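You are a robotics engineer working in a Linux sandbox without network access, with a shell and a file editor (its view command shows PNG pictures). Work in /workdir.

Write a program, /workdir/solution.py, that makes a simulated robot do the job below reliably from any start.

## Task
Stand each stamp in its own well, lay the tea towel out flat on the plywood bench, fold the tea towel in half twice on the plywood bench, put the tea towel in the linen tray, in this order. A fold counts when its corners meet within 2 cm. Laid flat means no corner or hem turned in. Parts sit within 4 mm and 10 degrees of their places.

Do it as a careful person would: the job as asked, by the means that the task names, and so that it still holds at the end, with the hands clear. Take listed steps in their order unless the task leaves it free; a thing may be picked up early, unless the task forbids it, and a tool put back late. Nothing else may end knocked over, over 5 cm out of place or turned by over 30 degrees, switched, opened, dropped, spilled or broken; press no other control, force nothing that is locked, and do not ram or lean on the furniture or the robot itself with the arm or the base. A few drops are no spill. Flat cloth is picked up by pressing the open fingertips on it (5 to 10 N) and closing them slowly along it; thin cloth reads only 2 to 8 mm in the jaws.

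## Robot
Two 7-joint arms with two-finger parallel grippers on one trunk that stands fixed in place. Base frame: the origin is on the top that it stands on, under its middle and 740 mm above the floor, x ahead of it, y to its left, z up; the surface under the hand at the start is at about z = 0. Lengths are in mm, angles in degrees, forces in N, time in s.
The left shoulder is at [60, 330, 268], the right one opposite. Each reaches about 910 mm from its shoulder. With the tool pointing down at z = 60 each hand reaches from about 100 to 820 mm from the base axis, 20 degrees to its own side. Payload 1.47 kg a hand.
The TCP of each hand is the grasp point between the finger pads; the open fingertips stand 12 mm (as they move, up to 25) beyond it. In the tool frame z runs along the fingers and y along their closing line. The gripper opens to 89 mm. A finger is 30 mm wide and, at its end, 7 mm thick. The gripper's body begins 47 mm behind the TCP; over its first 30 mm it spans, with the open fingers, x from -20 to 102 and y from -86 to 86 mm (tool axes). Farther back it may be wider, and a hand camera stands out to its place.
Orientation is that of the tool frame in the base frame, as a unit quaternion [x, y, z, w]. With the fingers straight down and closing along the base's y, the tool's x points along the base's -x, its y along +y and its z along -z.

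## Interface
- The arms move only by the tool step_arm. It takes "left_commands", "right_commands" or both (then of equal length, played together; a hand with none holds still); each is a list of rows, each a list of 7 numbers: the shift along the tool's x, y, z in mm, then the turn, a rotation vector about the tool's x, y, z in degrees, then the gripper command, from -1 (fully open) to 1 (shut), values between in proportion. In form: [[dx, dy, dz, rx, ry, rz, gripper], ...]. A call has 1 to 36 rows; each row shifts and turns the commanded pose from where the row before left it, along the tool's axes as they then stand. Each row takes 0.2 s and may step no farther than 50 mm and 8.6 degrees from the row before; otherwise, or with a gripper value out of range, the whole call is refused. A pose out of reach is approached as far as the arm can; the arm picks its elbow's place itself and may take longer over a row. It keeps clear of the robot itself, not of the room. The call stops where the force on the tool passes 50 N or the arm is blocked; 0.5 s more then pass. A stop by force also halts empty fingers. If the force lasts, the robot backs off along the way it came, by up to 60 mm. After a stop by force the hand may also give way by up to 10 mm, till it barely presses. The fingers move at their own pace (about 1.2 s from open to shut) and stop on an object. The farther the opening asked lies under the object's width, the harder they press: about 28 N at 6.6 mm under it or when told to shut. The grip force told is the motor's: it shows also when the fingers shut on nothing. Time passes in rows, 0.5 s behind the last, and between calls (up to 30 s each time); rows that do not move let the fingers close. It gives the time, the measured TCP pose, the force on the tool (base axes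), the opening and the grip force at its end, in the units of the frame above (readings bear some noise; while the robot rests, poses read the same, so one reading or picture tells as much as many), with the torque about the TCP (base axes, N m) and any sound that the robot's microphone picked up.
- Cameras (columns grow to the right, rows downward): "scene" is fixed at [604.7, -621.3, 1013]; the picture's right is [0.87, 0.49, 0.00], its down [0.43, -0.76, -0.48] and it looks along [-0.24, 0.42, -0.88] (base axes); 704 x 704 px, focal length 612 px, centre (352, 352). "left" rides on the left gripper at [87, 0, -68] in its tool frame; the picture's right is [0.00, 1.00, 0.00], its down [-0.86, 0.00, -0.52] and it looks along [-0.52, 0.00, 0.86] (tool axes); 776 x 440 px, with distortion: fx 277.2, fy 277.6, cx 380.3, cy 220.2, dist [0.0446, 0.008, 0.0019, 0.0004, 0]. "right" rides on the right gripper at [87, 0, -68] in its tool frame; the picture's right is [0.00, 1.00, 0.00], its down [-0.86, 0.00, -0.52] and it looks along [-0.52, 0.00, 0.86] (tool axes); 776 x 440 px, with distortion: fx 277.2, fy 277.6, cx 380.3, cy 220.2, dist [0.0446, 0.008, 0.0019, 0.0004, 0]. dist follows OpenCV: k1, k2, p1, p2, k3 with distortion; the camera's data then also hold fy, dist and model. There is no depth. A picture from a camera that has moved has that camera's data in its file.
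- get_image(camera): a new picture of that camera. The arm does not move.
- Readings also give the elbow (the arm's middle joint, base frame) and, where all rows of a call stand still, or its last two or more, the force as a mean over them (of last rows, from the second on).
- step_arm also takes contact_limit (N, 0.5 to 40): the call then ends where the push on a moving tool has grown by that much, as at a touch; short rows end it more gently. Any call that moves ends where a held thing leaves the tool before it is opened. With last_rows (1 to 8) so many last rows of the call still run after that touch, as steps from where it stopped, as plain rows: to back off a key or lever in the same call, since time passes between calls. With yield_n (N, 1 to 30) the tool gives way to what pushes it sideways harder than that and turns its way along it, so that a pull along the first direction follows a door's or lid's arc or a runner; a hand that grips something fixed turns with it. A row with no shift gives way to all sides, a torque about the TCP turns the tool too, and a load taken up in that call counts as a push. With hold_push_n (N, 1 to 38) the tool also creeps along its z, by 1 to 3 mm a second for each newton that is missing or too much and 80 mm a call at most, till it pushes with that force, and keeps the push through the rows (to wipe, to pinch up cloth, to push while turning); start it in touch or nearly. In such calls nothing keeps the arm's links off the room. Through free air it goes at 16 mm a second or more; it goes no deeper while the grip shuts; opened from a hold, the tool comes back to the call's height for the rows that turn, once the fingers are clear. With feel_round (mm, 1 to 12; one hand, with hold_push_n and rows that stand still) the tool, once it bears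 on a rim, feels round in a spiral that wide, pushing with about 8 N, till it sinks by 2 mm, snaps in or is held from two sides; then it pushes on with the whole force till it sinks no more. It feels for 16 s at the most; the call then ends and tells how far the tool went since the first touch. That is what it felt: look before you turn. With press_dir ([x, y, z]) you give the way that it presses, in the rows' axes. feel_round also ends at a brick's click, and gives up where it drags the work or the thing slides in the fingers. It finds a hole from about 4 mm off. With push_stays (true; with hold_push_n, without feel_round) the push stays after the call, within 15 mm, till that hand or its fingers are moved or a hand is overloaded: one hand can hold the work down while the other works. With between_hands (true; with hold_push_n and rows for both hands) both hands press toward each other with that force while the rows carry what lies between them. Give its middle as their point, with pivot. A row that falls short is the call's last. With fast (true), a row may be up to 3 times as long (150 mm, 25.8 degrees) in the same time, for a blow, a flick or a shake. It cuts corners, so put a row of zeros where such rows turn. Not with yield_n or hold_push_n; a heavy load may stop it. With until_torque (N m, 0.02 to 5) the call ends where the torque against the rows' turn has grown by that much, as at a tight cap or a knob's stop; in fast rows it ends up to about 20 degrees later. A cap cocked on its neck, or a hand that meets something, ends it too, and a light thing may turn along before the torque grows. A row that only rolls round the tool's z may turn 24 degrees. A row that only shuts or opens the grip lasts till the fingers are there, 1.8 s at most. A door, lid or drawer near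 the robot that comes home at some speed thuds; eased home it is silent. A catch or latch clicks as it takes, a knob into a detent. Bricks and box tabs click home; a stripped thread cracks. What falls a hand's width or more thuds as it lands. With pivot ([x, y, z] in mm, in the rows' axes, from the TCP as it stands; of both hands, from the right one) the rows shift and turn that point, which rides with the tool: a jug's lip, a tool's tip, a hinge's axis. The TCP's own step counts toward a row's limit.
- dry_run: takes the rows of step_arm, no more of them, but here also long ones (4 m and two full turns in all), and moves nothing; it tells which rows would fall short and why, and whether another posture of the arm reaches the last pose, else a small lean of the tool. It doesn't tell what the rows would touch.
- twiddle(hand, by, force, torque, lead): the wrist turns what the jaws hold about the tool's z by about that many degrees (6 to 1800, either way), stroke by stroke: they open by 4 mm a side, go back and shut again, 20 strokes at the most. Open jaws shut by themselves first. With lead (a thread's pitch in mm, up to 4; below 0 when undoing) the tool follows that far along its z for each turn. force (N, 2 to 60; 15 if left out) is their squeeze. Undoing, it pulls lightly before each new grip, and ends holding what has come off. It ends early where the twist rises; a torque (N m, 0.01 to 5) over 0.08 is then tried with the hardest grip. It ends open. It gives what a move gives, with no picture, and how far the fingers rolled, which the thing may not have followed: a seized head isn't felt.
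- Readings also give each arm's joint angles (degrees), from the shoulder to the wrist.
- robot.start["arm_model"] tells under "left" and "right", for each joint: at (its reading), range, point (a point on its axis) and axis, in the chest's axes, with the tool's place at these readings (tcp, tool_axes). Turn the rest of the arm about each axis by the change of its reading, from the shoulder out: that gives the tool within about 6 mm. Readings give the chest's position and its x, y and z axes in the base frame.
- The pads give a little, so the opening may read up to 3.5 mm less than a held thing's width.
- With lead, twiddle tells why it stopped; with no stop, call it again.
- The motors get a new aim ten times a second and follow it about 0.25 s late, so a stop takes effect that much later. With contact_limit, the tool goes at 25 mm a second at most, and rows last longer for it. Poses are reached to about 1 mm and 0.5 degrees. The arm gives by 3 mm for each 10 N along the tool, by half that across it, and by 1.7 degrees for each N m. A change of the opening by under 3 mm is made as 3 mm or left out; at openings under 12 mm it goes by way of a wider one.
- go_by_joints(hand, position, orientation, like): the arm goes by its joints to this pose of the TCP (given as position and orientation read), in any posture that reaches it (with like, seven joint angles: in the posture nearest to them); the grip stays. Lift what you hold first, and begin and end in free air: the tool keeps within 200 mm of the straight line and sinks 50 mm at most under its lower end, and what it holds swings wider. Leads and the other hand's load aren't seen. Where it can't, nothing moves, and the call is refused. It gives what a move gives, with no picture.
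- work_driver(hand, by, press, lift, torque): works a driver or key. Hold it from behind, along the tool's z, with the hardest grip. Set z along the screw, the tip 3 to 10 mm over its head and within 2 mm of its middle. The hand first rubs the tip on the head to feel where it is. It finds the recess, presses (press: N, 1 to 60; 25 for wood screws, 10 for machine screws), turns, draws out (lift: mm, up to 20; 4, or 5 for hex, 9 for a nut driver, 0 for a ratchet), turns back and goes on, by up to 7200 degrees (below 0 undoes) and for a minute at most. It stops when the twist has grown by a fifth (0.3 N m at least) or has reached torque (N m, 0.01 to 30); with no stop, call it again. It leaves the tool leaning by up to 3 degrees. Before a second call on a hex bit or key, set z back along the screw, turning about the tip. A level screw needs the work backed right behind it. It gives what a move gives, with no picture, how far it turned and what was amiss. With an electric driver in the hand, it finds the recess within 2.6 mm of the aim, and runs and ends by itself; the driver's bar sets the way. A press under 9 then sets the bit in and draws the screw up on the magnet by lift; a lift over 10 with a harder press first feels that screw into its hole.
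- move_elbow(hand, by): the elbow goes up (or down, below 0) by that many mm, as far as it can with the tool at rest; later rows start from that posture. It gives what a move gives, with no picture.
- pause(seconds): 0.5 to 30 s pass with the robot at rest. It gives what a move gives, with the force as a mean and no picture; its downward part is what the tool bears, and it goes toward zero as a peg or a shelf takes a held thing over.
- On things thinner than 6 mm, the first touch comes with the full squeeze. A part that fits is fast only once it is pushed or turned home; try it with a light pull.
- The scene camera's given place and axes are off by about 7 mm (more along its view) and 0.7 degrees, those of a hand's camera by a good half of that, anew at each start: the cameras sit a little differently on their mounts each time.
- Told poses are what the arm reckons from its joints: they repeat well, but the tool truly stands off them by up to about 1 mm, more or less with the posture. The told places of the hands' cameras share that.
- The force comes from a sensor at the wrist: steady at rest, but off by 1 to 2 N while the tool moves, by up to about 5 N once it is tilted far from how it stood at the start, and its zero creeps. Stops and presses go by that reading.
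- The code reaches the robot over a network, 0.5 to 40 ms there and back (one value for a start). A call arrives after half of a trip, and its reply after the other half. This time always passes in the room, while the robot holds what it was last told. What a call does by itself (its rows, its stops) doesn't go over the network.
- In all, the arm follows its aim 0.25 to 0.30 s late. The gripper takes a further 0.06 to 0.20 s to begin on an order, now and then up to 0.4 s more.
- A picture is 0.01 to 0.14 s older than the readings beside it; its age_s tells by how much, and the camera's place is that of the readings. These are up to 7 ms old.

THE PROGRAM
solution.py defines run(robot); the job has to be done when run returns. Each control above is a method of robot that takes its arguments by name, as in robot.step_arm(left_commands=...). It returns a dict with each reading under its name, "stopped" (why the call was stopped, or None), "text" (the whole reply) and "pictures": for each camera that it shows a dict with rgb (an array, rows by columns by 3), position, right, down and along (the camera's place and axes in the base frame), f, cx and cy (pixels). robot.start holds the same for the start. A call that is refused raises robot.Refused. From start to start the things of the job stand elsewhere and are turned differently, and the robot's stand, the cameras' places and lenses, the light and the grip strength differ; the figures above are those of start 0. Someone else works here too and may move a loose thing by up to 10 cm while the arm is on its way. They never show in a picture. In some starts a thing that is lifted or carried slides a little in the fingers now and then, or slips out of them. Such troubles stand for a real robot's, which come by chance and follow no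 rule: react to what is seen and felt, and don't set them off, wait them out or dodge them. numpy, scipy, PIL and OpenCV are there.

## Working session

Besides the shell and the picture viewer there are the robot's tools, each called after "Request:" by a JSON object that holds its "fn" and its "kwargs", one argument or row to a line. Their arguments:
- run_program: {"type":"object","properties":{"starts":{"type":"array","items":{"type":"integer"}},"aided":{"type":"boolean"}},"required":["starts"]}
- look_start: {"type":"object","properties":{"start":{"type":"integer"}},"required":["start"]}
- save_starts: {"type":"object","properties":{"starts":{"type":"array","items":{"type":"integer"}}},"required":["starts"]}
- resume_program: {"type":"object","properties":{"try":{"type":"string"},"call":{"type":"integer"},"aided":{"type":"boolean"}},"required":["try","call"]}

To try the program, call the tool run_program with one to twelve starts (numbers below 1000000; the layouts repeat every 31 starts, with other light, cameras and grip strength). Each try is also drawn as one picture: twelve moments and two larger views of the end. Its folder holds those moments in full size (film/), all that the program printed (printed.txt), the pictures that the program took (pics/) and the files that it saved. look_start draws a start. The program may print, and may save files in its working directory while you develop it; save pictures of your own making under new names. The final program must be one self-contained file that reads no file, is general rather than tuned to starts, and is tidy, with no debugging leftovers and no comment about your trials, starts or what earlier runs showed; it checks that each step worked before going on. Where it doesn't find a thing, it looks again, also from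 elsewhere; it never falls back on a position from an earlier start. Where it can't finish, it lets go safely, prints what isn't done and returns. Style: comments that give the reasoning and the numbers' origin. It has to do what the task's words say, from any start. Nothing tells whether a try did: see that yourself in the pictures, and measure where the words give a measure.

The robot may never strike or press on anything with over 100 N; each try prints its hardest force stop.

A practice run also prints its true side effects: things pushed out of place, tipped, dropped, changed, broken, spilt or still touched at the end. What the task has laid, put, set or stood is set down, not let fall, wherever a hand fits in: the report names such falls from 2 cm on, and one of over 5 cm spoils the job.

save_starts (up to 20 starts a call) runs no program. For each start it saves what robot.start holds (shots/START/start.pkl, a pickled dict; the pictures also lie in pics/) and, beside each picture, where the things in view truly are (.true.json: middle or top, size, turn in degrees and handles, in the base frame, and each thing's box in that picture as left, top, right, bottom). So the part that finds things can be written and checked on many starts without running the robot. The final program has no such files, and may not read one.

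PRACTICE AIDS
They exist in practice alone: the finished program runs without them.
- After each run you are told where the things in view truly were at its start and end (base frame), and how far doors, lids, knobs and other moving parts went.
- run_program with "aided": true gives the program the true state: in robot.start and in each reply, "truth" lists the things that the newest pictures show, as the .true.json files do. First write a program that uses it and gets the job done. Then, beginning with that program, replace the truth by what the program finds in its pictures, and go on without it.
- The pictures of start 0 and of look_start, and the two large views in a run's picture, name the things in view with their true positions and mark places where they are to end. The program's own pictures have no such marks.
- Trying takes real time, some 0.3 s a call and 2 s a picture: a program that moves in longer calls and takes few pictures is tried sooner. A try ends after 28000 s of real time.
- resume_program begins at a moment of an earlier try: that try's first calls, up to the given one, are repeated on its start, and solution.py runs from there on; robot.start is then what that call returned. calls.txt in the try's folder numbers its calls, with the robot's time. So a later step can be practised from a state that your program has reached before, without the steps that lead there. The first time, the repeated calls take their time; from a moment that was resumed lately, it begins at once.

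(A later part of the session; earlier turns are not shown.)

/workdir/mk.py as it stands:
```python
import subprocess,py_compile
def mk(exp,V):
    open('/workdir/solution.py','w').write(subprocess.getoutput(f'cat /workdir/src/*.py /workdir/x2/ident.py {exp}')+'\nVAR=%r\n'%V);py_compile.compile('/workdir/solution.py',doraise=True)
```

```bash
cd /workdir && ls && wc -l src/*.py x2/*.py solution.py && cat m13.py && cat x2/e13.py
```

```text
__pycache__
an10.py
an11.py
an12.py
an13.py
an14.py
an15.py
an16.py
an17.py
an3.py
an5.py
an6.py
an7.py
an8.py
an9.py
build.sh
bx.sh
cam.py
ctx.py
dev.py
f1.py
f2.py
f3.py
f4.py
fake.py
fit.py
fits.pkl
ik.py
k1.py
m10.py
m11.py
m12.py
m13.py
m6.py
m7.py
m8.py
m9.py
mk.py
mkr.py
mont.py
mounts.pkl
pics
ref.npy
rel.py
runs
shots
show.py
solution.py
src
start0
t1.py
t10.py
t2.py
t3.py
t4.py
t5.py
t6.py
t7.py
t8.py
t9.py
tab.py
v
v2.py
vf.py
vs.py
vw.py
vw2.py
vy.py
vz.py
x
x2
     3 src/00_head.py
    36 src/05_debug.py
   101 src/10_geom.py
   166 src/20_view.py
   140 src/30_holder.py
   240 src/40_stamp.py
   182 src/50_arms.py
   389 src/60_stamps.py
   254 src/70_towel.py
   388 src/80_fold.py
    21 src/90_main.py
    61 x2/base.py
   120 x2/cloth.py
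    10 x2/e1.py
   180 x2/e10.py
   130 x2/e11.py
   159 x2/e12.py
   154 x2/e13.py
    25 x2/e2.py
    65 x2/e3.py
    93 x2/e4.py
   105 x2/e5.py
   137 x2/e6.py
   130 x2/e7.py
   133 x2/e8.py
   174 x2/e9.py
     3 x2/ident.py
    29 x2/r1.py
  2139 solution.py
  5767 total
from mk import mk
L=[0,1,5,18,22,26,30,31,32,36,49,57];V={}
for i,s in enumerate(L):
    V[s]=dict(col1=4,over=('face',[80,90][i%2],130,20),f1=(20,[0.7,1.0][i//6],45,[13,18][i//2%2],22,0),slant=[0,12][i%2],turn=[90,-90][i//3%2],w=80,f=[4,6][i%2],rate=[4,7][i//2%2],f2=([22,30,14][i%3],45,[16,22][i//6],24,0,155),t=(20,60,40))
mk('x2/base.py x2/e13.py',V);print(L)
def e_lane(self):
    tray_side=(self.tray[0]+turned(rectangle(*TRAY_SIZE),self.tray[1]))[:,1].max()
    return np.array([min(self.front-20,635)-213,min(max(-50,tray_side+TOWEL[1]/2+55),self.board_side-TOWEL[1]/2-20)])
TowelJob.lane=e_lane
def e_column(self,seen):
    shown,options=seen.shares.reshape(7,5)>0.5,[]
    for column,inner in ((0,1),(6,5),(1,2),(5,4)):
        ends=seen.places[[5*column,5*column+4]]
        if shown[[column,inner]][:,[0,4]].all() and np.linalg.norm(ends[0]-ends[1])>175 and ends[:,1].max()<self.board_side-15:
            o=unit(ends[0]-ends[1]);options.append((shown[[column,inner]].sum()+ends[:,0].mean()/100+X['col1']*(column in (1,5)),[ends[0]+8*o,ends[1]-8*o],5*column))
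    return max(options,key=lambda option:option[0],default=[None]*3)[1:]
TowelJob.open_column=e_column
def arcs(self,c=None):
    c=(own() if c is None else c).astype(float);d=c[:,0]-self.front
    c[:,0]=np.where((d>-3)&(c[:,2]<0),np.hypot(d,c[:,2]-1),d);return c
def I(a): return str(np.int32(np.round(a)).tolist()).replace(' ','')
def state(self,tag):
    c=arcs(self)
    if 'order' in X: c=c[X['order']];(say if tag not in('held','apex') else note)("EXP",tag,I(c[0]),I(c[1]-c[0]),I(c[2]-c[3]),I(c[3]-c[0]),max(gaps()) if max(gaps())<150 else '')
    else: say("EXP",tag,I(c[np.lexsort((-c[:,1],c[:,0]<-150))]),TRUTH['tea towel']['lies_open'])
def peek(self,tag):
    picture(self.arms,"scene");tw(tag);state(self,tag)
def slide(self,points,by,w=50,f=4,turn=0,yaws=None):
    C,A=self.cloth,self.arms;grips={h:tip_pose(h,at_height(p,4.0),yaws[h] if yaws else -180,w,level=True) for h,p in points.items()}
    if all(np.abs(A.pose(h)-g)[:6].max()<130 for h,g in grips.items()) and len(grips)>1: A.go({h:[changed(g,up=60),changed(g,up=25)] for h,g in grips.items()})
    else:
        C.park([h for h in SIDE if h not in grips or len(grips)>1]);A.go({h:C.way_up(h,g)[::-1] for h,g in grips.items()})
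    A.move({h:[changed(g,up=2)] for h,g in grips.items()},6.0,contact_limit=f);A.step({h:[A.pose(h)]*4 for h in grips},hold_push_n=f)
    n=min(33,int(max(np.linalg.norm(b) for b in by.values())/6)+1);paths={}
    for h,g in grips.items():
        d=tip_pose(h,at_height(points[h]+by[h],4.0),g[3]+turn,w,level=True)-g;paths[h]=[A.pose(h)+d*k for k in [*np.linspace(0,1,n+1)[1:],1,1]]
    A.step(paths,hold_push_n=f);A.move({h:[changed(A.pose(h),up=30)] for h in grips},10.0)
def side(h): return np.array([0.,SIDE[h]])
def under(h,x,y,z,w,lean=55): return lower_finger(np.array([x,y,z]),side(h),lean,w,-180)
def held(h,p,z,lean=55,roll=0,fwd=0,turn=0):
    axes=spin([0,0,turn])@spin([0,fwd,0])@spin(np.cross([0,0,1],[*side(h),0])*lean)@tool_axes(pose([0,0,0],-180-SIDE[h]*roll,0))
    return pose_of(at_height(p,z)-TIP*axes[:,2],axes,-180-SIDE[h]*roll+turn,0)
def take_corners(self,ys,bite=20,deep=-42):
    C,A=self.cloth,self.arms;x=self.front+24;P=lambda d,z,w:{h:under(h,x,y+SIDE[h]*d,z,w) for h,y in ys.items()}
    way=lambda *st:{h:[p[h] for p in st] for h in ys}
    up={h:changed(A.pose(h),z=max(A.pose(h)[2],130)) for h in ys}
    A.go(way(up,{h:tip_pose(h,np.array([x-50,y+SIDE[h]*70,130]),-180,75,25*side(h)) for h,y in ys.items()},P(20,45,75)),30.0)
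    e=A.move(way(P(20,deep,75)),12.0,contact_limit=6)
    if e: say("EXP down",e[:40],[A.tip(h) for h in ys])
    both(A,"beside",list(ys)[:1]);A.go(way(P(-bite,deep,75)),8.0)
    A.move(way(P(-bite,-12,45),P(-bite,-2,22),P(-bite,0,12),{h:changed(p,opening=0) for h,p in P(-bite,0,4).items()}),4.0);A.grip({h:0.0 for h in ys});both(A,"held",list(ys)[-1:])
    for h in ys:
        C.yaws[h]=-180;j=(own()-A.tip(h))@tool_axes(A.pose(h));note("EXP face",h[0],A.width(h),I(j[np.linalg.norm(j,axis=1)<70]))
    if min(A.width(h) for h in ys)<1: raise Trouble("corner not held")
def carry(self,stations,step):
    rows=np.array([[*np.ravel(s[0]),*s[1:],0,0,0][:9] for s in stations],float)
    rows=np.vstack([rows[:1]]+[a+(b-a)*np.linspace(0,1,int(np.abs(b-a)[5:].sum()/20)+2)[1:,None] for a,b in zip(rows,rows[1:])])
    self.arms.go({h:[held(h,r[2*i:2*i+2],*r[4:]) for r in rows] for i,h in enumerate(SIDE)},step)
def drop_corners(self,w=16,turn=0,rise=0,fwd=0):
    A=self.arms;both(A,"laid",SIDE);o={h:turned(side(h),turn) for h in SIDE}
    A.step({h:[rolled(changed(A.pose(h),opening=3),-o[h],k,0,0) for k in (w,)*4] for h in SIDE})
    A.move({h:[changed(A.pose(h),back=40)+[*o[h]*X['slant'],0,0,0,0,0]] for h in SIDE},6.0)
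    A.move({h:[changed(A.pose(h),up=70)] for h in SIDE},20.0);self.cloth.yaws={}
def slide_out(self,c,over=28):
    o=turned(unit(c[0]-c[1]),-90);v=turned(o,90);T=pair_at([self.front+over,self.lane()[1]],90,np.linalg.norm(c[0]-c[1]));turn=-bearing(o)
    pts={h:c[i]-50*o-SIDE[h]*45*v for i,h in enumerate(SIDE)}
    slide(self,pts,{h:T[i]-[50,SIDE[h]*45]-pts[h] for i,h in enumerate(SIDE)},turn=turn,yaws={h:-180-turn for h in SIDE})
    picture(self.arms,"scene");tw("out");a=arcs(self);a=a[np.argsort(-a[:,0])[:2]];a=a[np.argsort(-a[:,1])];note("EXP out",I(a-at_height(T-[self.front,0],0.)))
    return dict(zip(SIDE,T[:,1]))
def hang(self,roll=80):
    C,A=self.cloth,self.arms;F=self.front;S=C.tips();span=S[0,1]-S[1,1]-4;m=S[:,1].mean();at=lambda b:pair_at([F-b,m],90,span);L=430
    carry(self,[(S,20,55,0,0),(at(0),90,55,roll*.5,-5),(at(30),220,60,roll,-10),(at(20),340,60,roll,-20),(at(0),L+14,60,roll,-30),(at(-28),L+14,60,roll,-35)],30.0)
    both(A,"hang",["left"]);return at,[(at(-28),L+14,60,roll,-35),(at(-28),L-75,60,roll,-30),(at(70),L-110,60,roll,-10),(at(180),255,55,roll,5)]
def face_over(self,z,roll,over):
    A=self.arms;at,st=hang(self);b=422-.5*z-over
    carry(self,st+[(at(b-48),170,50,100,25),(at(b),z,48,roll,32)],20.0);both(A,"low",[LEFT])
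    A.step({h:[changed(A.pose(h),opening=30)]*4 for h in SIDE})
    A.go({h:[changed(A.pose(h),back=35),changed(A.pose(h),back=35,up=70)+[60,0,0,0,0,0,0],held(h,at(200)[i]+side(h)*30,200,30,40,0)+[0,0,0,0,0,0,50]] for i,h in enumerate(SIDE)},20.0);self.cloth.yaws={}
    peek(self,"over");c=arcs(self);n=c[np.argsort(c[:,0])[:2]];n=n[np.argsort(-n[:,1])];f=c[np.argsort(-c[:,0])[:2]];f=f[np.argsort(-f[:,1])]
    if f[:,0].max()>-10: slide(self,{h:np.array([self.front+n[i,0]+90,n[i,1]-SIDE[h]*45]) for i,h in enumerate(SIDE)},{h:np.array([-18-f[:,0].max(),0]) for h in SIDE})
def f1(self,c0,kappa,lean,low,w,more):
    C,A=self.cloth,self.arms;F=self.front;c=own().astype(float);far=np.argsort(-c[:,0])[:2];far=far[np.argsort(-c[far,1])];near=np.argsort(c[:,0])[:2];near=near[np.argsort(-c[near,1])]
    d=(c[far[0]]+c[near[0]]-c[far[1]]-c[near[1]])[:2]/2@unit((c[far]-c[near]).mean(0)[:2])
    take_corners(self,slide_out(self,c[far,:2]));a=arcs(self)[far,0]-24;at,st=hang(self);span=np.linalg.norm(np.subtract(*at(0)));b=300
    carry(self,st+[(at(b),170,50,80,25)],20.0);both(A,"back",SIDE);X['order']=[near[0],far[0],far[1],near[1]]
    n=arcs(self)[near];note("EXP back",I(n));b+=n[:,0].mean()+6
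    if b>303: carry(self,[(at(b),170,50,80,25)],10.0);both(A,"back2",[LEFT])
    fold=214-arcs(self)[near,0].mean();carry(self,[(at(fold+40),196,55,80,8),(at(fold),204,55,80,0)],15.0);both(A,"apex",SIDE)
    n=arcs(self)[near];k=np.array([-1,1])*d/2*kappa;T=np.array([[F+n[i,0]-a[i]+more+k[i]*.5,n[:,1].mean()+SIDE[h]*(span+3)/2] for i,h in enumerate(SIDE)])
    S=C.tips();D=(T-S)[:,0].mean();kk=np.outer(k*.5,[1,0])
    carry(self,[(S+(T-S)*(1-r/D)+(T-S)*[0,.5]*r/D*(r<160)+kk*(r>10),z,l,ro) for r,z,l,ro in ((150,150+c0,55,80),(100,100+c0,52,65),(45,45+c0,lean,30),(12,12+c0*.7,lean,8),(0,low,lean,0))],14.0)
    drop_corners(self,w);picture(A,"scene");tw("F1");say("EXP d",I(d),"a",I(a),"low",I(n),"moved",I((arcs(self)[near]-n)[:,:2]));state(self,"F1")
def shift(self,p,way,w=80,f=4):
    C,A=self.cloth,self.arms;h=LEFT;turn=way[-1][1];y0=nearest(-180,easy_yaw(h,p)-turn/2,90);P=lambda q,t:tip_pose(h,at_height(q,X['layers']*1.9+ext(w)-TIP),y0+t,w,level=True);g=P(p,0)
    C.park([RIGHT]);A.go({h:C.way_up(h,g)[::-1][(np.abs(A.pose(h)-g)[:2].max()<200)*1:]})
    A.move({h:[changed(g,up=0)]},6.0,contact_limit=f);A.step({h:[A.pose(h)]*4},hold_push_n=f);note("EXP press",A.pose(h)[2]-g[2],A.force(h));last=g
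    for q,t in way:
        e=P(p+q,t);d=e-last;last=e;n=min(33,int(max(np.linalg.norm(d[:2])/6,abs(d[3])/X['rate']))+1)
        A.step({h:[A.pose(h)+d*k for k in [*np.linspace(0,1,n+1)[1:],1]]},hold_push_n=f)
    A.move({h:[changed(A.pose(h),up=35)]},10.0)
def turn_packet(self,p,turn,back):
    d=np.array([self.front-back,self.lane()[1]])-p;shift(self,p,[(d,0),(d,turn)],X['w'],X['f']);return p+d
def out_packet(self,seen,over):
    far,near=corners4(seen);mid=(far.mean(0)+near.mean(0))/2;turn=90-bearing(far[0]-far[1]);p=mid+(far.mean(0)-mid)*.35
    q=p+turned(far-p,turn);d=np.array([self.front+over,self.lane()[1]])-q.mean(0);c=arcs(self)+[self.front,0,0];shift(self,p,[(d,turn)],X['w'],X['f'])
    picture(self.arms,"scene");tw("out");note("EXP outerr",I((arcs(self)[:,:2]+[self.front,0])-(p+turned(c[:,:2]-p,turn)+d)));return q+d,p+turned(near-p,turn)+d
def f2(self,c0,lean,low,w,more,roll):
    C,A=self.cloth,self.arms;F=self.front;O=X['order'];X['layers']=2;c=own()[O,:2]*1.;v=unit(c[0]+c[1]-c[2]-c[3]);turn=X['turn']
    p=turn_packet(self,c.mean(0)-107*turned(v,-90),turn+90-bearing(v),205);seen=self.look(p,"F1",p[0],440);state(self,"F1b")
    far,near=out_packet(self,seen,29);c=arcs(self);hi=np.argsort(-c[:,0])[:2];lowi=np.argsort(c[:,0])[:2];k=int(turn<0);ys=far[:,1].copy();ys[k]=c[hi,1].mean()
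    C.park(list(SIDE));take_corners(self,dict(zip(SIDE,ys)));state(self,"held");S=C.tips();a=c[hi,0].mean()-24;span=S[0,1]-S[1,1]-3;m=S[:,1].mean();at=lambda b:pair_at([F-b,m],90,span)
    carry(self,[(S,20,55,0,0),(at(-10),60,55,30),(at(15),105,55,65),(at(40),140,55,90)],15.0);both(A,"apex",SIDE);state(self,"apex")
    n=own()[lowi,:2].mean(0);bar=bearing(near[0]-near[1]);v=heading(bar)*(1-2*k);u=turned(heading(bar),-90);t=n+u*(a-more)-v*(abs(ys[k]-S[k,1])-1.5);T=np.array([t,t-v*(span+3)])[::1-2*k]
    S=C.tips();D=(S-T)[:,0].mean();note("EXP aim",I(T),I(D),bar)
    carry(self,[(S+(T-S)*(1-r/D)+(T-S)*[0,.5]*r/D,z,l,ro) for r,z,l,ro in ((105,105+c0,52,100),(45,45+c0,lean,roll-25),(12,12+c0*.7,lean,roll-5),(0,low,lean,roll))],14.0)
    drop_corners(self,w);peek(self,"F2");return T.mean(0)+u*72
def t7(self,p,bite,roll,lean):
    C,A=self.cloth,self.arms;F=self.front;O=X['order'];X['layers']=4;p=turn_packet(self,p,-X['turn'],150)
    seen=self.look(p,"F2",p[0],380);state(self,"F2b");far,near=out_packet(self,seen,33);c=arcs(self)
    if max(gaps())>60: raise Trouble("bad fold")
    C.park(list(SIDE));take_corners(self,dict(zip(SIDE,far[:,1])),bite+2,-42);S=C.tips();span=S[0,1]-S[1,1]-2;L=210;top=L+TRAY_RIM+18
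    carry(self,[(S,20,55,0),(S-[25,0],70,55,roll*.4),(S-[85,0],150,55,roll*.8),(S-[130,0],top,55,roll)],20.0)
    mid,yaw,_=self.tray;u=heading(yaw);mid=mid+turned([0,8],yaw);at=lambda s:pair_at(mid+u*s,yaw+90,span);end=L-115;far=ramp(np.linalg.norm(at(end)[0]-SHOULDER[LEFT]),780,900)
    fw=lambda s:25*ramp(mid[0]+s,330,200);s0=-118
    carry(self,[(at(s0),top,50,roll,fw(s0),yaw)],25.0)
    carry(self,[(at(s0+6),L+12,50,roll,fw(s0),yaw),(at(-85),L-12,50,roll,fw(-85),yaw),(at(end-130),L*.66,50,roll,fw(end-130),yaw),(at(end-60),70,45,roll*.5,-15*far,yaw),(at(end-12),32,lean,0,-22*far,yaw)],14.0)
    e=A.move({h:[held(h,at(end)[i],15,lean,0,-22*far,yaw)] for i,h in enumerate(SIDE)},5.0,contact_limit=4)
    drop_corners(self,12,yaw,1/np.tan(np.radians(lean)))
def e_run(self):
    self.find_tray();point=np.array([400.0,-80.0]);k=0
    for n in range(7):
        try:
            seen=self.look(point,"S");lane,t=self.lane(),TRUTH.get("tea towel")
            note("EXP seen",round(seen.flatness(),1),t and (t["lies_open"],gaps()),lane,self.front)
            if seen.flatness()<14 or t['lies_open']>.985: break
            kind,*par=X['over'];setup('clean',inset=par[0] if kind=='take' else 0);end,(pair,cell)=self.clean_end(seen),self.open_column(seen)
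            if end and kind=='take':
                points,yaws=share_out(end[0],lane-[TOWEL[0]/2,0]);k+=1;e_take(self.cloth,points,end[1],yaws,38,1.8);self.turn_over(TOWEL[0]-20)
            elif end:
                k+=1;take_corners(self,slide_out(self,np.array(sorted(end[0],key=lambda p:-p[1]))));face_over(self,*par)
            elif pair:
                say("EXP dirty",cell//5);setup('dirty',rel=(30,0,0))
                self.cloth.take_ridges(*share_out(pair,lane-[150,0]))
                self.turn_over(TOWEL[0]/2+abs(SPOTS[cell,0])+12,268)
            else:
                say("EXP tug");setup('tug',rel=(30,0,0));self.tug(seen);point=seen.box[0];continue
            point=lane
        except Trouble as trouble:
            say("EXP trouble",str(trouble)[:80]);snap(self.arms,"trouble","scene");self.cloth.give_up_hold(self.lane()-[120,0])
    if TRUTH['tea towel']['lies_open']<.97: return
    try:
        state(self,"flat %s %d"%(X['over'],k))
        setup('F1');f1(self,*X['f1'])
        setup('F2');p=f2(self,*X['f2'])
        setup('T');t7(self,p,*X['t'])
        self.cloth.park([LEFT,RIGHT]);self.look_down(RIGHT,self.tray[0],-90);tw("T",top=self.tray[0]);state(self,"T")
    except Trouble as trouble:
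        say("EXP trouble",X['name'],str(trouble)[:80]);snap(self.arms,"trouble","scene");self.cloth.give_up_hold(self.lane())
TowelJob.run=e_run
```

Request:
{"fn": "run_program", "kwargs": {
  "starts": [0,1,5,18,22,26,30,31,32,36,49,57],
  "aided": true
}}

```text
start 0: the program ran to its end; ended at 525 s after 235 calls; force stops 0; side effects: none; picture: runs/028_start0/film.png
truly, at the start (base frame, mm): round stamp middle [555.0, 492.0, 13.0], turned -3.0 degrees; square stamp middle [431.0, 268.0, 35.0], turned 16.0 degrees; triangle stamp middle [526.0, 335.0, 35.0], turned 90.0 degrees; hexagon stamp middle [458.0, 161.0, 26.0], turned 83.0 degrees; oblong stamp middle [484.0, 322.0, 35.0], turned 167.0 degrees; oval stamp middle [491.0, 250.0, 35.0], turned -142.0 degrees; diamond stamp middle [548.0, 260.0, 35.0], turned 2.0 degrees; pentagon stamp middle [474.0, 449.0, 26.0], turned -82.0 degrees; tea towel middle [419.0, -66.0, 10.0], its own corners [[573.0, -75.0, 1.0], [534.0, 15.0, 29.0], [273.0, -16.0, 1.0], [298.0, -122.0, 1.0]], 41% lying open; plywood bench top [186.0, -40.0, 0.0], turned 90.0 degrees; linen tray top [386.0, -426.0, 4.0], turned 111.0 degrees; stamp board middle [406.0, 305.0, 5.0], turned 90.0 degrees; stamp holder middle [336.0, 305.0, 18.0], turned 90.0 degrees
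truly, at the end (base frame, mm): round stamp middle [555.0, 492.0, 13.0], turned -3.0 degrees; square stamp middle [431.0, 268.0, 35.0], turned 16.0 degrees; triangle stamp middle [526.0, 335.0, 35.0], turned 90.0 degrees; hexagon stamp middle [458.0, 161.0, 26.0], turned 83.0 degrees; oblong stamp middle [484.0, 322.0, 35.0], turned 167.0 degrees; oval stamp middle [491.0, 250.0, 35.0], turned -142.0 degrees; diamond stamp middle [548.0, 260.0, 35.0], turned 2.0 degrees; pentagon stamp middle [474.0, 449.0, 26.0], turned -82.0 degrees; tea towel middle [364.0, -455.0, 14.0], its own corners [[404.0, -364.0, 5.0], [377.0, -424.0, 9.0], [458.0, -325.0, 5.0], [413.0, -351.0, 5.0]], 29% lying open; plywood bench top [186.0, -40.0, 0.0], turned 90.0 degrees; linen tray top [386.0, -426.0, 4.0], turned 111.0 degrees; stamp holder middle [336.0, 305.0, 18.0], turned 90.0 degrees; stamp board middle [406.0, 305.0, 5.0], turned 90.0 degrees; linen tray middle [386.0, -426.0, 13.0], turned 111.0 degrees
truly, parts that move: brown carton left bottom flap turns from 90 (shut) to 0 (open) degrees: 0 at the start, 0 to 0 on the way, 0 at the end; brown carton back bottom flap turns from 90 (shut) to 0 (open) degrees: 0 at the start, 0 to 0 on the way, 0 at the end; brown carton right bottom flap turns from 90 (shut) to 0 (open) degrees: -0 at the start, -0 to -0 on the way, -0 at the end; brown carton front bottom flap turns from 90 (shut) to 0 (open) degrees: 0 at the start, 0 to 0 on the way, 0 at the end; brown carton left wall turns from 90 (shut) to 0 (open) degrees: 2 at the start, 2 to 2 on the way, 2 at the end; brown carton back wall turns from 90 (shut) to 0 (open) degrees: 178 at the start, 178 to 178 on the way, 178 at the end
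EXP dirty 1
EXP over [[4,84,10],[16,-220,-2],[-348,106,11],[-344,-196,16]] 0.91
EXP over [[27,113,-16],[27,-194,-13],[-409,84,1],[-409,-216,5]] 0.97
EXP flat ('face', 80, 130, 20) 2 [[-13,113,1],[-14,-197,1],[-452,87,1],[-452,-217,4]] 1.0
EXP d 17 a [3,1] low [[-13,80,8],[-4,-224,5]] moved [[2,0],[10,-1]]
EXP F1 [-11,80,8] [27,-1,-16] [0,-2,2] [17,-305,-7] 
EXP F1b [-348,51,7] [3,27,-6] [1,0,2] [304,-11,-6] 
EXP F2 [-252,26,3] [2,28,-2] [-4,-1,-6] [-9,5,9] 28
EXP F2b [-60,23,3] [28,-1,-2] [-1,4,-6] [5,8,8] 28
EXP T [-190,-351,5] [45,26,0] [-27,-60,4] [-9,-13,0] 127

start 1: the program ran to its end; ended at 446 s after 201 calls; force stops 0; side effects: none; picture: runs/028_start1/film.png
truly, at the start (base frame, mm): round stamp middle [518.0, 496.0, 26.0], turned 115.0 degrees; square stamp middle [490.0, 279.0, 35.0], turned 107.0 degrees; triangle stamp middle [576.0, 385.0, 35.0], turned 90.0 degrees; hexagon stamp middle [581.0, 265.0, 35.0], turned 90.0 degrees; oblong stamp middle [505.0, 363.0, 35.0], turned 14.0 degrees; oval stamp middle [557.0, 205.0, 26.0], turned -67.0 degrees; diamond stamp middle [581.0, 325.0, 35.0], turned 90.0 degrees; pentagon stamp middle [483.0, 435.0, 35.0], turned -127.0 degrees; tea towel middle [384.0, 16.0, 12.0], its own corners [[527.0, 66.0, 1.0], [458.0, 139.0, 35.0], [224.0, 19.0, 1.0], [292.0, -79.0, 1.0]], 40% lying open; plywood bench top [236.0, 10.0, 0.0], turned 90.0 degrees; linen tray top [459.0, -359.0, 4.0], turned 115.0 degrees; stamp holder middle [386.0, 355.0, 18.0], turned 90.0 degrees; stamp board middle [456.0, 355.0, 5.0], turned 90.0 degrees
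truly, at the end (base frame, mm): round stamp middle [518.0, 496.0, 26.0], turned 115.0 degrees; square stamp middle [490.0, 279.0, 35.0], turned 107.0 degrees; triangle stamp middle [576.0, 385.0, 35.0], turned 90.0 degrees; hexagon stamp middle [581.0, 265.0, 35.0], turned 90.0 degrees; oblong stamp middle [505.0, 363.0, 35.0], turned 14.0 degrees; oval stamp middle [557.0, 205.0, 26.0], turned -67.0 degrees; diamond stamp middle [581.0, 325.0, 35.0], turned 90.0 degrees; pentagon stamp middle [483.0, 435.0, 35.0], turned -127.0 degrees; tea towel middle [530.0, -393.0, 20.0], its own corners [[532.0, -234.0, 8.0], [586.0, -434.0, 13.0], [625.0, -354.0, 43.0], [523.0, -245.0, 10.0]], 30% lying open; plywood bench top [236.0, 10.0, 0.0], turned 90.0 degrees; linen tray top [459.0, -359.0, 4.0], turned 115.0 degrees; stamp holder middle [386.0, 355.0, 18.0], turned 90.0 degrees; stamp board middle [456.0, 355.0, 5.0], turned 90.0 degrees; linen tray middle [459.0, -359.0, 13.0], turned 115.0 degrees
truly, parts that move: brown carton back bottom flap turns from 90 (shut) to 0 (open) degrees: 0 at the start, 0 to 0 on the way, 0 at the end; brown carton right bottom flap turns from 90 (shut) to 0 (open) degrees: -0 at the start, -0 to -0 on the way, -0 at the end; brown carton left bottom flap turns from 90 (shut) to 0 (open) degrees: 0 at the start, 0 to 0 on the way, 0 at the end; brown carton back wall turns from 90 (shut) to 0 (open) degrees: 178 at the start, 178 to 178 on the way, 178 at the end; brown carton left wall turns from 90 (shut) to 0 (open) degrees: 2 at the start, 2 to 2 on the way, 2 at the end; brown carton front bottom flap turns from 90 (shut) to 0 (open) degrees: 0 at the start, 0 to 0 on the way, 0 at the end
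EXP dirty 1
EXP over [[31,164,-24],[31,-141,-26],[-406,134,1],[-401,-173,1]] 0.97
EXP flat ('face', 90, 130, 20) 1 [[-17,164,7],[-15,-141,1],[-454,133,1],[-449,-172,1]] 1.0
EXP d 18 a [5,0] low [[-23,124,1],[-21,-183,1]] moved [[-1,1],[7,-1]]
EXP F1 [-24,125,1] [23,-2,0] [5,-2,1] [10,-309,0] 
EXP F1b [-349,97,1] [7,31,0] [3,4,1] [306,-14,0] 
EXP F2 [-276,100,1] [5,33,3] [-10,1,2] [5,16,8] 33
EXP F2b [-58,69,1] [33,-6,4] [1,10,1] [16,-5,6] 33
EXP T [-71,-434,13] [-54,200,-5] [-102,109,-33] [39,80,30]

start 5: the program ran to its end; ended at 466 s after 215 calls; force stops 0; side effects: none; picture: runs/028_start5/film.png
truly, at the start (base frame, mm): round stamp middle [561.0, 356.0, 35.0], turned 11.0 degrees; square stamp middle [461.0, 275.0, 35.0], turned 90.0 degrees; triangle stamp middle [439.0, 337.0, 35.0], turned -145.0 degrees; hexagon stamp middle [531.0, 215.0, 35.0], turned 90.0 degrees; oblong stamp middle [443.0, 382.0, 35.0], turned -92.0 degrees; oval stamp middle [483.0, 209.0, 35.0], turned -147.0 degrees; diamond stamp middle [531.0, 275.0, 35.0], turned 90.0 degrees; pentagon stamp middle [413.0, 486.0, 11.0], turned 14.0 degrees; tea towel middle [413.0, -81.0, 12.0], its own corners [[562.0, -60.0, 1.0], [517.0, 16.0, 30.0], [260.0, -38.0, 1.0], [300.0, -143.0, 1.0]], 42% lying open; linen tray top [386.0, -414.0, 4.0], turned 78.0 degrees; stamp board middle [406.0, 305.0, 5.0], turned 90.0 degrees; stamp holder middle [336.0, 305.0, 18.0], turned 90.0 degrees; linen tray middle [386.0, -414.0, 13.0], turned 78.0 degrees
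truly, at the end (base frame, mm): round stamp middle [561.0, 356.0, 35.0], turned 11.0 degrees; square stamp middle [461.0, 275.0, 35.0], turned 90.0 degrees; triangle stamp middle [439.0, 337.0, 35.0], turned -145.0 degrees; hexagon stamp middle [531.0, 215.0, 35.0], turned 90.0 degrees; oblong stamp middle [443.0, 382.0, 35.0], turned -92.0 degrees; oval stamp middle [483.0, 209.0, 35.0], turned -147.0 degrees; diamond stamp middle [531.0, 275.0, 35.0], turned 90.0 degrees; pentagon stamp middle [413.0, 486.0, 11.0], turned 14.0 degrees; tea towel middle [405.0, -32.0, 5.0], its own corners [[324.0, 73.0, 2.0], [323.0, 62.0, 3.0], [333.0, 79.0, 1.0], [334.0, 60.0, 8.0]], 27% lying open; linen tray top [386.0, -414.0, 4.0], turned 78.0 degrees; stamp board middle [406.0, 305.0, 5.0], turned 90.0 degrees; stamp holder middle [336.0, 305.0, 18.0], turned 90.0 degrees; linen tray middle [386.0, -414.0, 13.0], turned 78.0 degrees
truly, parts that move: brown carton left bottom flap turns from 90 (shut) to 0 (open) degrees: 0 at the start, 0 to 0 on the way, 0 at the end; brown carton back bottom flap turns from 90 (shut) to 0 (open) degrees: 0 at the start, 0 to 0 on the way, 0 at the end; brown carton right bottom flap turns from 90 (shut) to 0 (open) degrees: -0 at the start, -0 to -0 on the way, -0 at the end; brown carton left wall turns from 90 (shut) to 0 (open) degrees: 2 at the start, 2 to 2 on the way, 2 at the end; brown carton back wall turns from 90 (shut) to 0 (open) degrees: 178 at the start, 178 to 178 on the way, 178 at the end; brown carton front bottom flap turns from 90 (shut) to 0 (open) degrees: 0 at the start, 0 to 0 on the way, 0 at the end
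EXP tug
EXP dirty 1
EXP over [[25,117,2],[15,-192,-8],[-313,95,5],[-340,-200,17]] 0.9
EXP over [[25,93,-8],[35,-211,-26],[-414,100,1],[-403,-210,6]] 0.98
EXP flat ('face', 80, 130, 20) 2 [[-29,110,1],[-1,-193,1],[-465,96,1],[-436,-214,5]] 1.0
EXP d -16 a [0,3] low [[-15,125,9],[-18,-184,1]] moved [[17,-1],[-2,-1]]
EXP F1 [2,124,5] [-10,2,-1] [9,3,3] [-22,-309,-4] 
EXP F1b [-322,92,5] [-4,-10,-1] [-1,11,1] [299,-84,-4] 
EXP F2 [-282,73,2] [-1,-11,1] [-1,19,-7] [10,-13,6] 20
EXP trouble T the left arm fell short

start 18: the program ran to its end; ended at 348 s after 157 calls; force stops 0; side effects: none; picture: runs/028_start18/film.png
truly, at the start (base frame, mm): round stamp middle [497.0, 478.0, 35.0], turned -24.0 degrees; square stamp middle [417.0, 257.0, 35.0], turned -81.0 degrees; triangle stamp middle [476.0, 385.0, 35.0], turned 90.0 degrees; hexagon stamp middle [497.0, 199.0, 26.0], turned 132.0 degrees; oblong stamp middle [406.0, 374.0, 35.0], turned 170.0 degrees; oval stamp middle [397.0, 210.0, 26.0], turned 91.0 degrees; diamond stamp middle [476.0, 287.0, 35.0], turned -119.0 degrees; pentagon stamp middle [409.0, 447.0, 35.0], turned 90.0 degrees; tea towel middle [305.0, -7.0, 13.0], its own corners [[455.0, -4.0, 1.0], [418.0, 79.0, 29.0], [155.0, 42.0, 1.0], [188.0, -67.0, 1.0]], 40% lying open; plywood bench top [136.0, 10.0, 0.0], turned 90.0 degrees; linen tray top [315.0, -377.0, 4.0], turned 101.0 degrees; stamp holder middle [286.0, 355.0, 18.0], turned 90.0 degrees; stamp board middle [356.0, 355.0, 5.0], turned 90.0 degrees
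truly, at the end (base frame, mm): round stamp middle [497.0, 478.0, 35.0], turned -24.0 degrees; square stamp middle [417.0, 257.0, 35.0], turned -81.0 degrees; triangle stamp middle [476.0, 385.0, 35.0], turned 90.0 degrees; hexagon stamp middle [497.0, 199.0, 26.0], turned 132.0 degrees; oblong stamp middle [406.0, 374.0, 35.0], turned 170.0 degrees; oval stamp middle [397.0, 210.0, 26.0], turned 91.0 degrees; diamond stamp middle [476.0, 287.0, 35.0], turned -119.0 degrees; pentagon stamp middle [409.0, 447.0, 35.0], turned 90.0 degrees; tea towel middle [420.0, -39.0, 5.0], its own corners [[523.0, -120.0, 1.0], [505.0, -118.0, 1.0], [516.0, -123.0, 10.0], [513.0, -128.0, 2.0]], 27% lying open; plywood bench top [136.0, 10.0, 0.0], turned 90.0 degrees; linen tray top [315.0, -377.0, 4.0], turned 101.0 degrees; linen tray middle [315.0, -377.0, 13.0], turned 101.0 degrees; stamp board middle [356.0, 355.0, 5.0], turned 90.0 degrees; stamp holder middle [286.0, 355.0, 18.0], turned 90.0 degrees
truly, parts that move: brown carton back bottom flap turns from 90 (shut) to 0 (open) degrees: 0 at the start, 0 to 0 on the way, 0 at the end; brown carton right bottom flap turns from 90 (shut) to 0 (open) degrees: -0 at the start, -0 to -0 on the way, -0 at the end; brown carton left bottom flap turns from 90 (shut) to 0 (open) degrees: 0 at the start, 0 to 0 on the way, 0 at the end; brown carton front bottom flap turns from 90 (shut) to 0 (open) degrees: 0 at the start, 0 to 0 on the way, 0 at the end; brown carton back wall turns from 90 (shut) to 0 (open) degrees: 178 at the start, 178 to 178 on the way, 178 at the end; brown carton left wall turns from 90 (shut) to 0 (open) degrees: 2 at the start, 2 to 2 on the way, 2 at the end
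EXP dirty 1
EXP over [[27,95,-7],[33,-212,-24],[-406,112,3],[-404,-196,1]] 1.0
EXP flat ('face', 90, 130, 20) 1 [[-19,94,3],[-15,-214,1],[-454,112,3],[-452,-194,1]] 1.0
EXP d -16 a [0,4] low [[-13,130,1],[-16,-177,1]] moved [[11,1],[-2,-1]]
EXP F1 [-2,131,1] [-2,-1,2] [4,-3,1] [-16,-309,0] 
EXP F1b [-42,-141,1] [-2,2,2] [0,-10,0] [-308,-15,0] 
EXP F2 [-275,-168,10] [-4,2,-8] [0,-17,0] [5,11,-9] 17
EXP trouble T the left arm fell short

start 22: the program ran to its end; ended at 432 s after 198 calls; force stops 0; side effects: none; picture: runs/028_start22/film.png
truly, at the start (base frame, mm): round stamp middle [581.0, 445.0, 35.0], turned 90.0 degrees; square stamp middle [516.0, 307.0, 35.0], turned -120.0 degrees; triangle stamp middle [576.0, 385.0, 35.0], turned 90.0 degrees; hexagon stamp middle [581.0, 265.0, 35.0], turned 90.0 degrees; oblong stamp middle [484.0, 420.0, 35.0], turned 46.0 degrees; oval stamp middle [545.0, 204.0, 11.0], turned -47.0 degrees; diamond stamp middle [589.0, 200.0, 26.0], turned -133.0 degrees; pentagon stamp middle [508.0, 543.0, 11.0], turned 2.0 degrees; tea towel middle [377.0, -24.0, 10.0], its own corners [[529.0, -21.0, 1.0], [486.0, 59.0, 30.0], [228.0, 20.0, 1.0], [261.0, -89.0, 1.0]], 42% lying open; linen tray top [410.0, -373.0, 4.0], turned 80.0 degrees; stamp holder middle [386.0, 355.0, 18.0], turned 90.0 degrees; stamp board middle [456.0, 355.0, 5.0], turned 90.0 degrees
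truly, at the end (base frame, mm): round stamp middle [581.0, 445.0, 35.0], turned 90.0 degrees; square stamp middle [516.0, 307.0, 35.0], turned -120.0 degrees; triangle stamp middle [576.0, 385.0, 35.0], turned 90.0 degrees; hexagon stamp middle [581.0, 265.0, 35.0], turned 90.0 degrees; oblong stamp middle [484.0, 420.0, 35.0], turned 46.0 degrees; oval stamp middle [545.0, 204.0, 11.0], turned -47.0 degrees; diamond stamp middle [589.0, 200.0, 26.0], turned -133.0 degrees; pentagon stamp middle [508.0, 543.0, 11.0], turned 2.0 degrees; tea towel middle [410.0, -356.0, 11.0], its own corners [[508.0, -458.0, 7.0], [438.0, -426.0, 13.0], [490.0, -449.0, 5.0], [489.0, -448.0, 7.0]], 27% lying open; plywood bench top [236.0, 10.0, 0.0], turned 90.0 degrees; linen tray top [410.0, -373.0, 4.0], turned 80.0 degrees; stamp holder middle [386.0, 355.0, 18.0], turned 90.0 degrees; stamp board middle [456.0, 355.0, 5.0], turned 90.0 degrees; linen tray middle [410.0, -373.0, 13.0], turned 80.0 degrees
truly, parts that move: brown carton back bottom flap turns from 90 (shut) to 0 (open) degrees: 0 at the start, 0 to 0 on the way, 0 at the end; brown carton right bottom flap turns from 90 (shut) to 0 (open) degrees: -0 at the start, -0 to -0 on the way, -0 at the end; brown carton left bottom flap turns from 90 (shut) to 0 (open) degrees: 0 at the start, 0 to 0 on the way, 0 at the end; brown carton front bottom flap turns from 90 (shut) to 0 (open) degrees: 0 at the start, 0 to 0 on the way, 0 at the end; brown carton back wall turns from 90 (shut) to 0 (open) degrees: 178 at the start, 178 to 178 on the way, 178 at the end; brown carton left wall turns from 90 (shut) to 0 (open) degrees: 2 at the start, 2 to 2 on the way, 2 at the end
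EXP dirty 1
EXP over [[35,132,-28],[22,-177,-12],[-403,118,1],[-411,-189,1]] 0.98
EXP flat ('face', 80, 130, 20) 1 [[-16,134,5],[-25,-174,1],[-456,117,1],[-463,-189,1]] 1.0
EXP d 19 a [4,1] low [[-18,99,1],[-15,-209,1]] moved [[-2,0],[8,-1]]
EXP F1 [-20,99,1] [10,1,4] [-1,0,1] [13,-309,0] 
EXP F1b [-43,-124,1] [1,-11,4] [-2,2,1] [-306,-28,0] 
EXP F2 [-270,-118,4] [5,-31,13] [0,1,2] [13,-13,-3] 33
EXP F2b [-55,-112,5] [31,4,11] [-2,0,2] [13,11,-4] 33
EXP T [-219,-426,13] [70,-32,-6] [-1,1,2] [52,-23,-8] 77

start 26: the program ran to its end; ended at 441 s after 199 calls; force stops 0; side effects: none; picture: runs/028_start26/film.png
truly, at the start (base frame, mm): round stamp middle [558.0, 509.0, 13.0], turned 35.0 degrees; square stamp middle [424.0, 255.0, 35.0], turned -14.0 degrees; triangle stamp middle [552.0, 355.0, 35.0], turned 91.0 degrees; hexagon stamp middle [531.0, 215.0, 35.0], turned 90.0 degrees; oblong stamp middle [431.0, 322.0, 35.0], turned 4.0 degrees; oval stamp middle [451.0, 208.0, 35.0], turned 92.0 degrees; diamond stamp middle [544.0, 151.0, 26.0], turned -143.0 degrees; pentagon stamp middle [452.0, 379.0, 35.0], turned -146.0 degrees; tea towel middle [377.0, -91.0, 10.0], its own corners [[528.0, -85.0, 1.0], [484.0, -12.0, 29.0], [226.0, -45.0, 1.0], [260.0, -155.0, 1.0]], 42% lying open; plywood bench top [186.0, -40.0, 0.0], turned 90.0 degrees; linen tray top [357.0, -434.0, 4.0], turned 97.0 degrees; stamp board middle [406.0, 305.0, 5.0], turned 90.0 degrees; stamp holder middle [336.0, 305.0, 18.0], turned 90.0 degrees
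truly, at the end (base frame, mm): round stamp middle [558.0, 509.0, 13.0], turned 35.0 degrees; square stamp middle [424.0, 255.0, 35.0], turned -14.0 degrees; triangle stamp middle [552.0, 355.0, 35.0], turned 91.0 degrees; hexagon stamp middle [531.0, 215.0, 35.0], turned 90.0 degrees; oblong stamp middle [431.0, 322.0, 35.0], turned 4.0 degrees; oval stamp middle [451.0, 208.0, 35.0], turned 92.0 degrees; diamond stamp middle [544.0, 152.0, 26.0], turned -142.0 degrees; pentagon stamp middle [452.0, 379.0, 35.0], turned -146.0 degrees; tea towel middle [417.0, -290.0, 19.0], its own corners [[504.0, -254.0, 1.0], [514.0, -293.0, 1.0], [482.0, -240.0, 1.0], [487.0, -260.0, 1.0]], 22% lying open; plywood bench top [186.0, -40.0, 0.0], turned 90.0 degrees; linen tray top [357.0, -434.0, 4.0], turned 97.0 degrees; stamp holder middle [336.0, 305.0, 18.0], turned 90.0 degrees; stamp board middle [406.0, 305.0, 5.0], turned 90.0 degrees; linen tray middle [357.0, -434.0, 13.0], turned 97.0 degrees
truly, parts that move: brown carton back bottom flap turns from 90 (shut) to 0 (open) degrees: 0 at the start, 0 to 0 on the way, 0 at the end; brown carton right bottom flap turns from 90 (shut) to 0 (open) degrees: -0 at the start, -0 to -0 on the way, -0 at the end; brown carton left bottom flap turns from 90 (shut) to 0 (open) degrees: 0 at the start, 0 to 0 on the way, 0 at the end; brown carton back wall turns from 90 (shut) to 0 (open) degrees: 178 at the start, 178 to 178 on the way, 178 at the end; brown carton left wall turns from 90 (shut) to 0 (open) degrees: 2 at the start, 2 to 2 on the way, 2 at the end; brown carton front bottom flap turns from 90 (shut) to 0 (open) degrees: 0 at the start, 0 to 0 on the way, 0 at the end
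EXP dirty 1
EXP over [[34,106,-27],[26,-200,-14],[-400,96,1],[-408,-212,1]] 0.99
EXP flat ('face', 90, 130, 20) 1 [[-10,105,5],[-24,-202,1],[-450,94,1],[-458,-211,1]] 1.0
EXP d 17 a [4,0] low [[-18,81,1],[-6,-226,2]] moved [[-2,1],[12,0]]
EXP F1 [-20,82,1] [7,1,2] [-3,-1,2] [27,-308,0] 
EXP F1b [-44,-160,1] [1,-8,2] [0,3,2] [-308,-23,0] 
EXP F2 [-276,-166,7] [10,-12,-6] [1,3,2] [0,0,-6] 17
EXP F2b [-46,-149,6] [13,9,-5] [-3,2,2] [2,-1,-5] 16
EXP T [-90,-293,1] [-10,39,0] [5,-20,0] [-32,53,0] 61

start 30: the program ran to its end; ended at 597 s after 268 calls; force stops 0; side effects: none; picture: runs/028_start30/film.png
truly, at the start (base frame, mm): round stamp middle [549.0, 384.0, 35.0], turned 105.0 degrees; square stamp middle [478.0, 261.0, 35.0], turned -155.0 degrees; triangle stamp middle [576.0, 335.0, 35.0], turned 90.0 degrees; hexagon stamp middle [546.0, 115.0, 13.0], turned -14.0 degrees; oblong stamp middle [513.0, 323.0, 35.0], turned -170.0 degrees; oval stamp middle [471.0, 164.0, 26.0], turned 77.0 degrees; diamond stamp middle [579.0, 251.0, 35.0], turned 57.0 degrees; pentagon stamp middle [491.0, 381.0, 35.0], turned 63.0 degrees; tea towel middle [392.0, -80.0, 11.0], its own corners [[541.0, -60.0, 1.0], [494.0, 16.0, 29.0], [239.0, -47.0, 1.0], [283.0, -151.0, 1.0]], 42% lying open; plywood bench top [236.0, -40.0, 0.0], turned 90.0 degrees; linen tray top [447.0, -416.0, 4.0], turned 101.0 degrees; stamp holder middle [386.0, 305.0, 18.0], turned 90.0 degrees; stamp board middle [456.0, 305.0, 5.0], turned 90.0 degrees
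truly, at the end (base frame, mm): round stamp middle [549.0, 384.0, 35.0], turned 105.0 degrees; square stamp middle [478.0, 261.0, 35.0], turned -155.0 degrees; triangle stamp middle [576.0, 335.0, 35.0], turned 90.0 degrees; hexagon stamp middle [546.0, 115.0, 13.0], turned -14.0 degrees; oblong stamp middle [513.0, 323.0, 35.0], turned -170.0 degrees; oval stamp middle [471.0, 164.0, 26.0], turned 77.0 degrees; diamond stamp middle [579.0, 251.0, 35.0], turned 57.0 degrees; pentagon stamp middle [491.0, 381.0, 35.0], turned 63.0 degrees; tea towel middle [483.0, -453.0, 13.0], its own corners [[582.0, -387.0, 26.0], [582.0, -388.0, 5.0], [580.0, -387.0, 17.0], [580.0, -377.0, 13.0]], 23% lying open; plywood bench top [236.0, -40.0, 0.0], turned 90.0 degrees; linen tray top [447.0, -415.0, 4.0], turned 101.0 degrees; stamp holder middle [386.0, 305.0, 18.0], turned 90.0 degrees; stamp board middle [456.0, 305.0, 5.0], turned 90.0 degrees; linen tray middle [447.0, -415.0, 13.0], turned 101.0 degrees
truly, parts that move: brown carton back bottom flap turns from 90 (shut) to 0 (open) degrees: 0 at the start, 0 to 0 on the way, 0 at the end; brown carton right bottom flap turns from 90 (shut) to 0 (open) degrees: -0 at the start, -0 to -0 on the way, -0 at the end; brown carton left bottom flap turns from 90 (shut) to 0 (open) degrees: 0 at the start, 0 to 0 on the way, 0 at the end; brown carton back wall turns from 90 (shut) to 0 (open) degrees: 178 at the start, 178 to 178 on the way, 178 at the end; brown carton left wall turns from 90 (shut) to 0 (open) degrees: 2 at the start, 2 to 2 on the way, 2 at the end; brown carton front bottom flap turns from 90 (shut) to 0 (open) degrees: 0 at the start, 0 to 0 on the way, 0 at the end
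EXP dirty 1
EXP over [[22,67,-2],[13,-239,-3],[-330,45,5],[-346,-257,17]] 0.91
EXP down stopped in row 8 (left hand): the force  [array([676.5,  48.1, -15.8]), array([ 676.3, -250.8,  -14.5])]
EXP over [[29,35,-12],[31,-271,-13],[-346,60,3],[-324,-246,2]] 0.92
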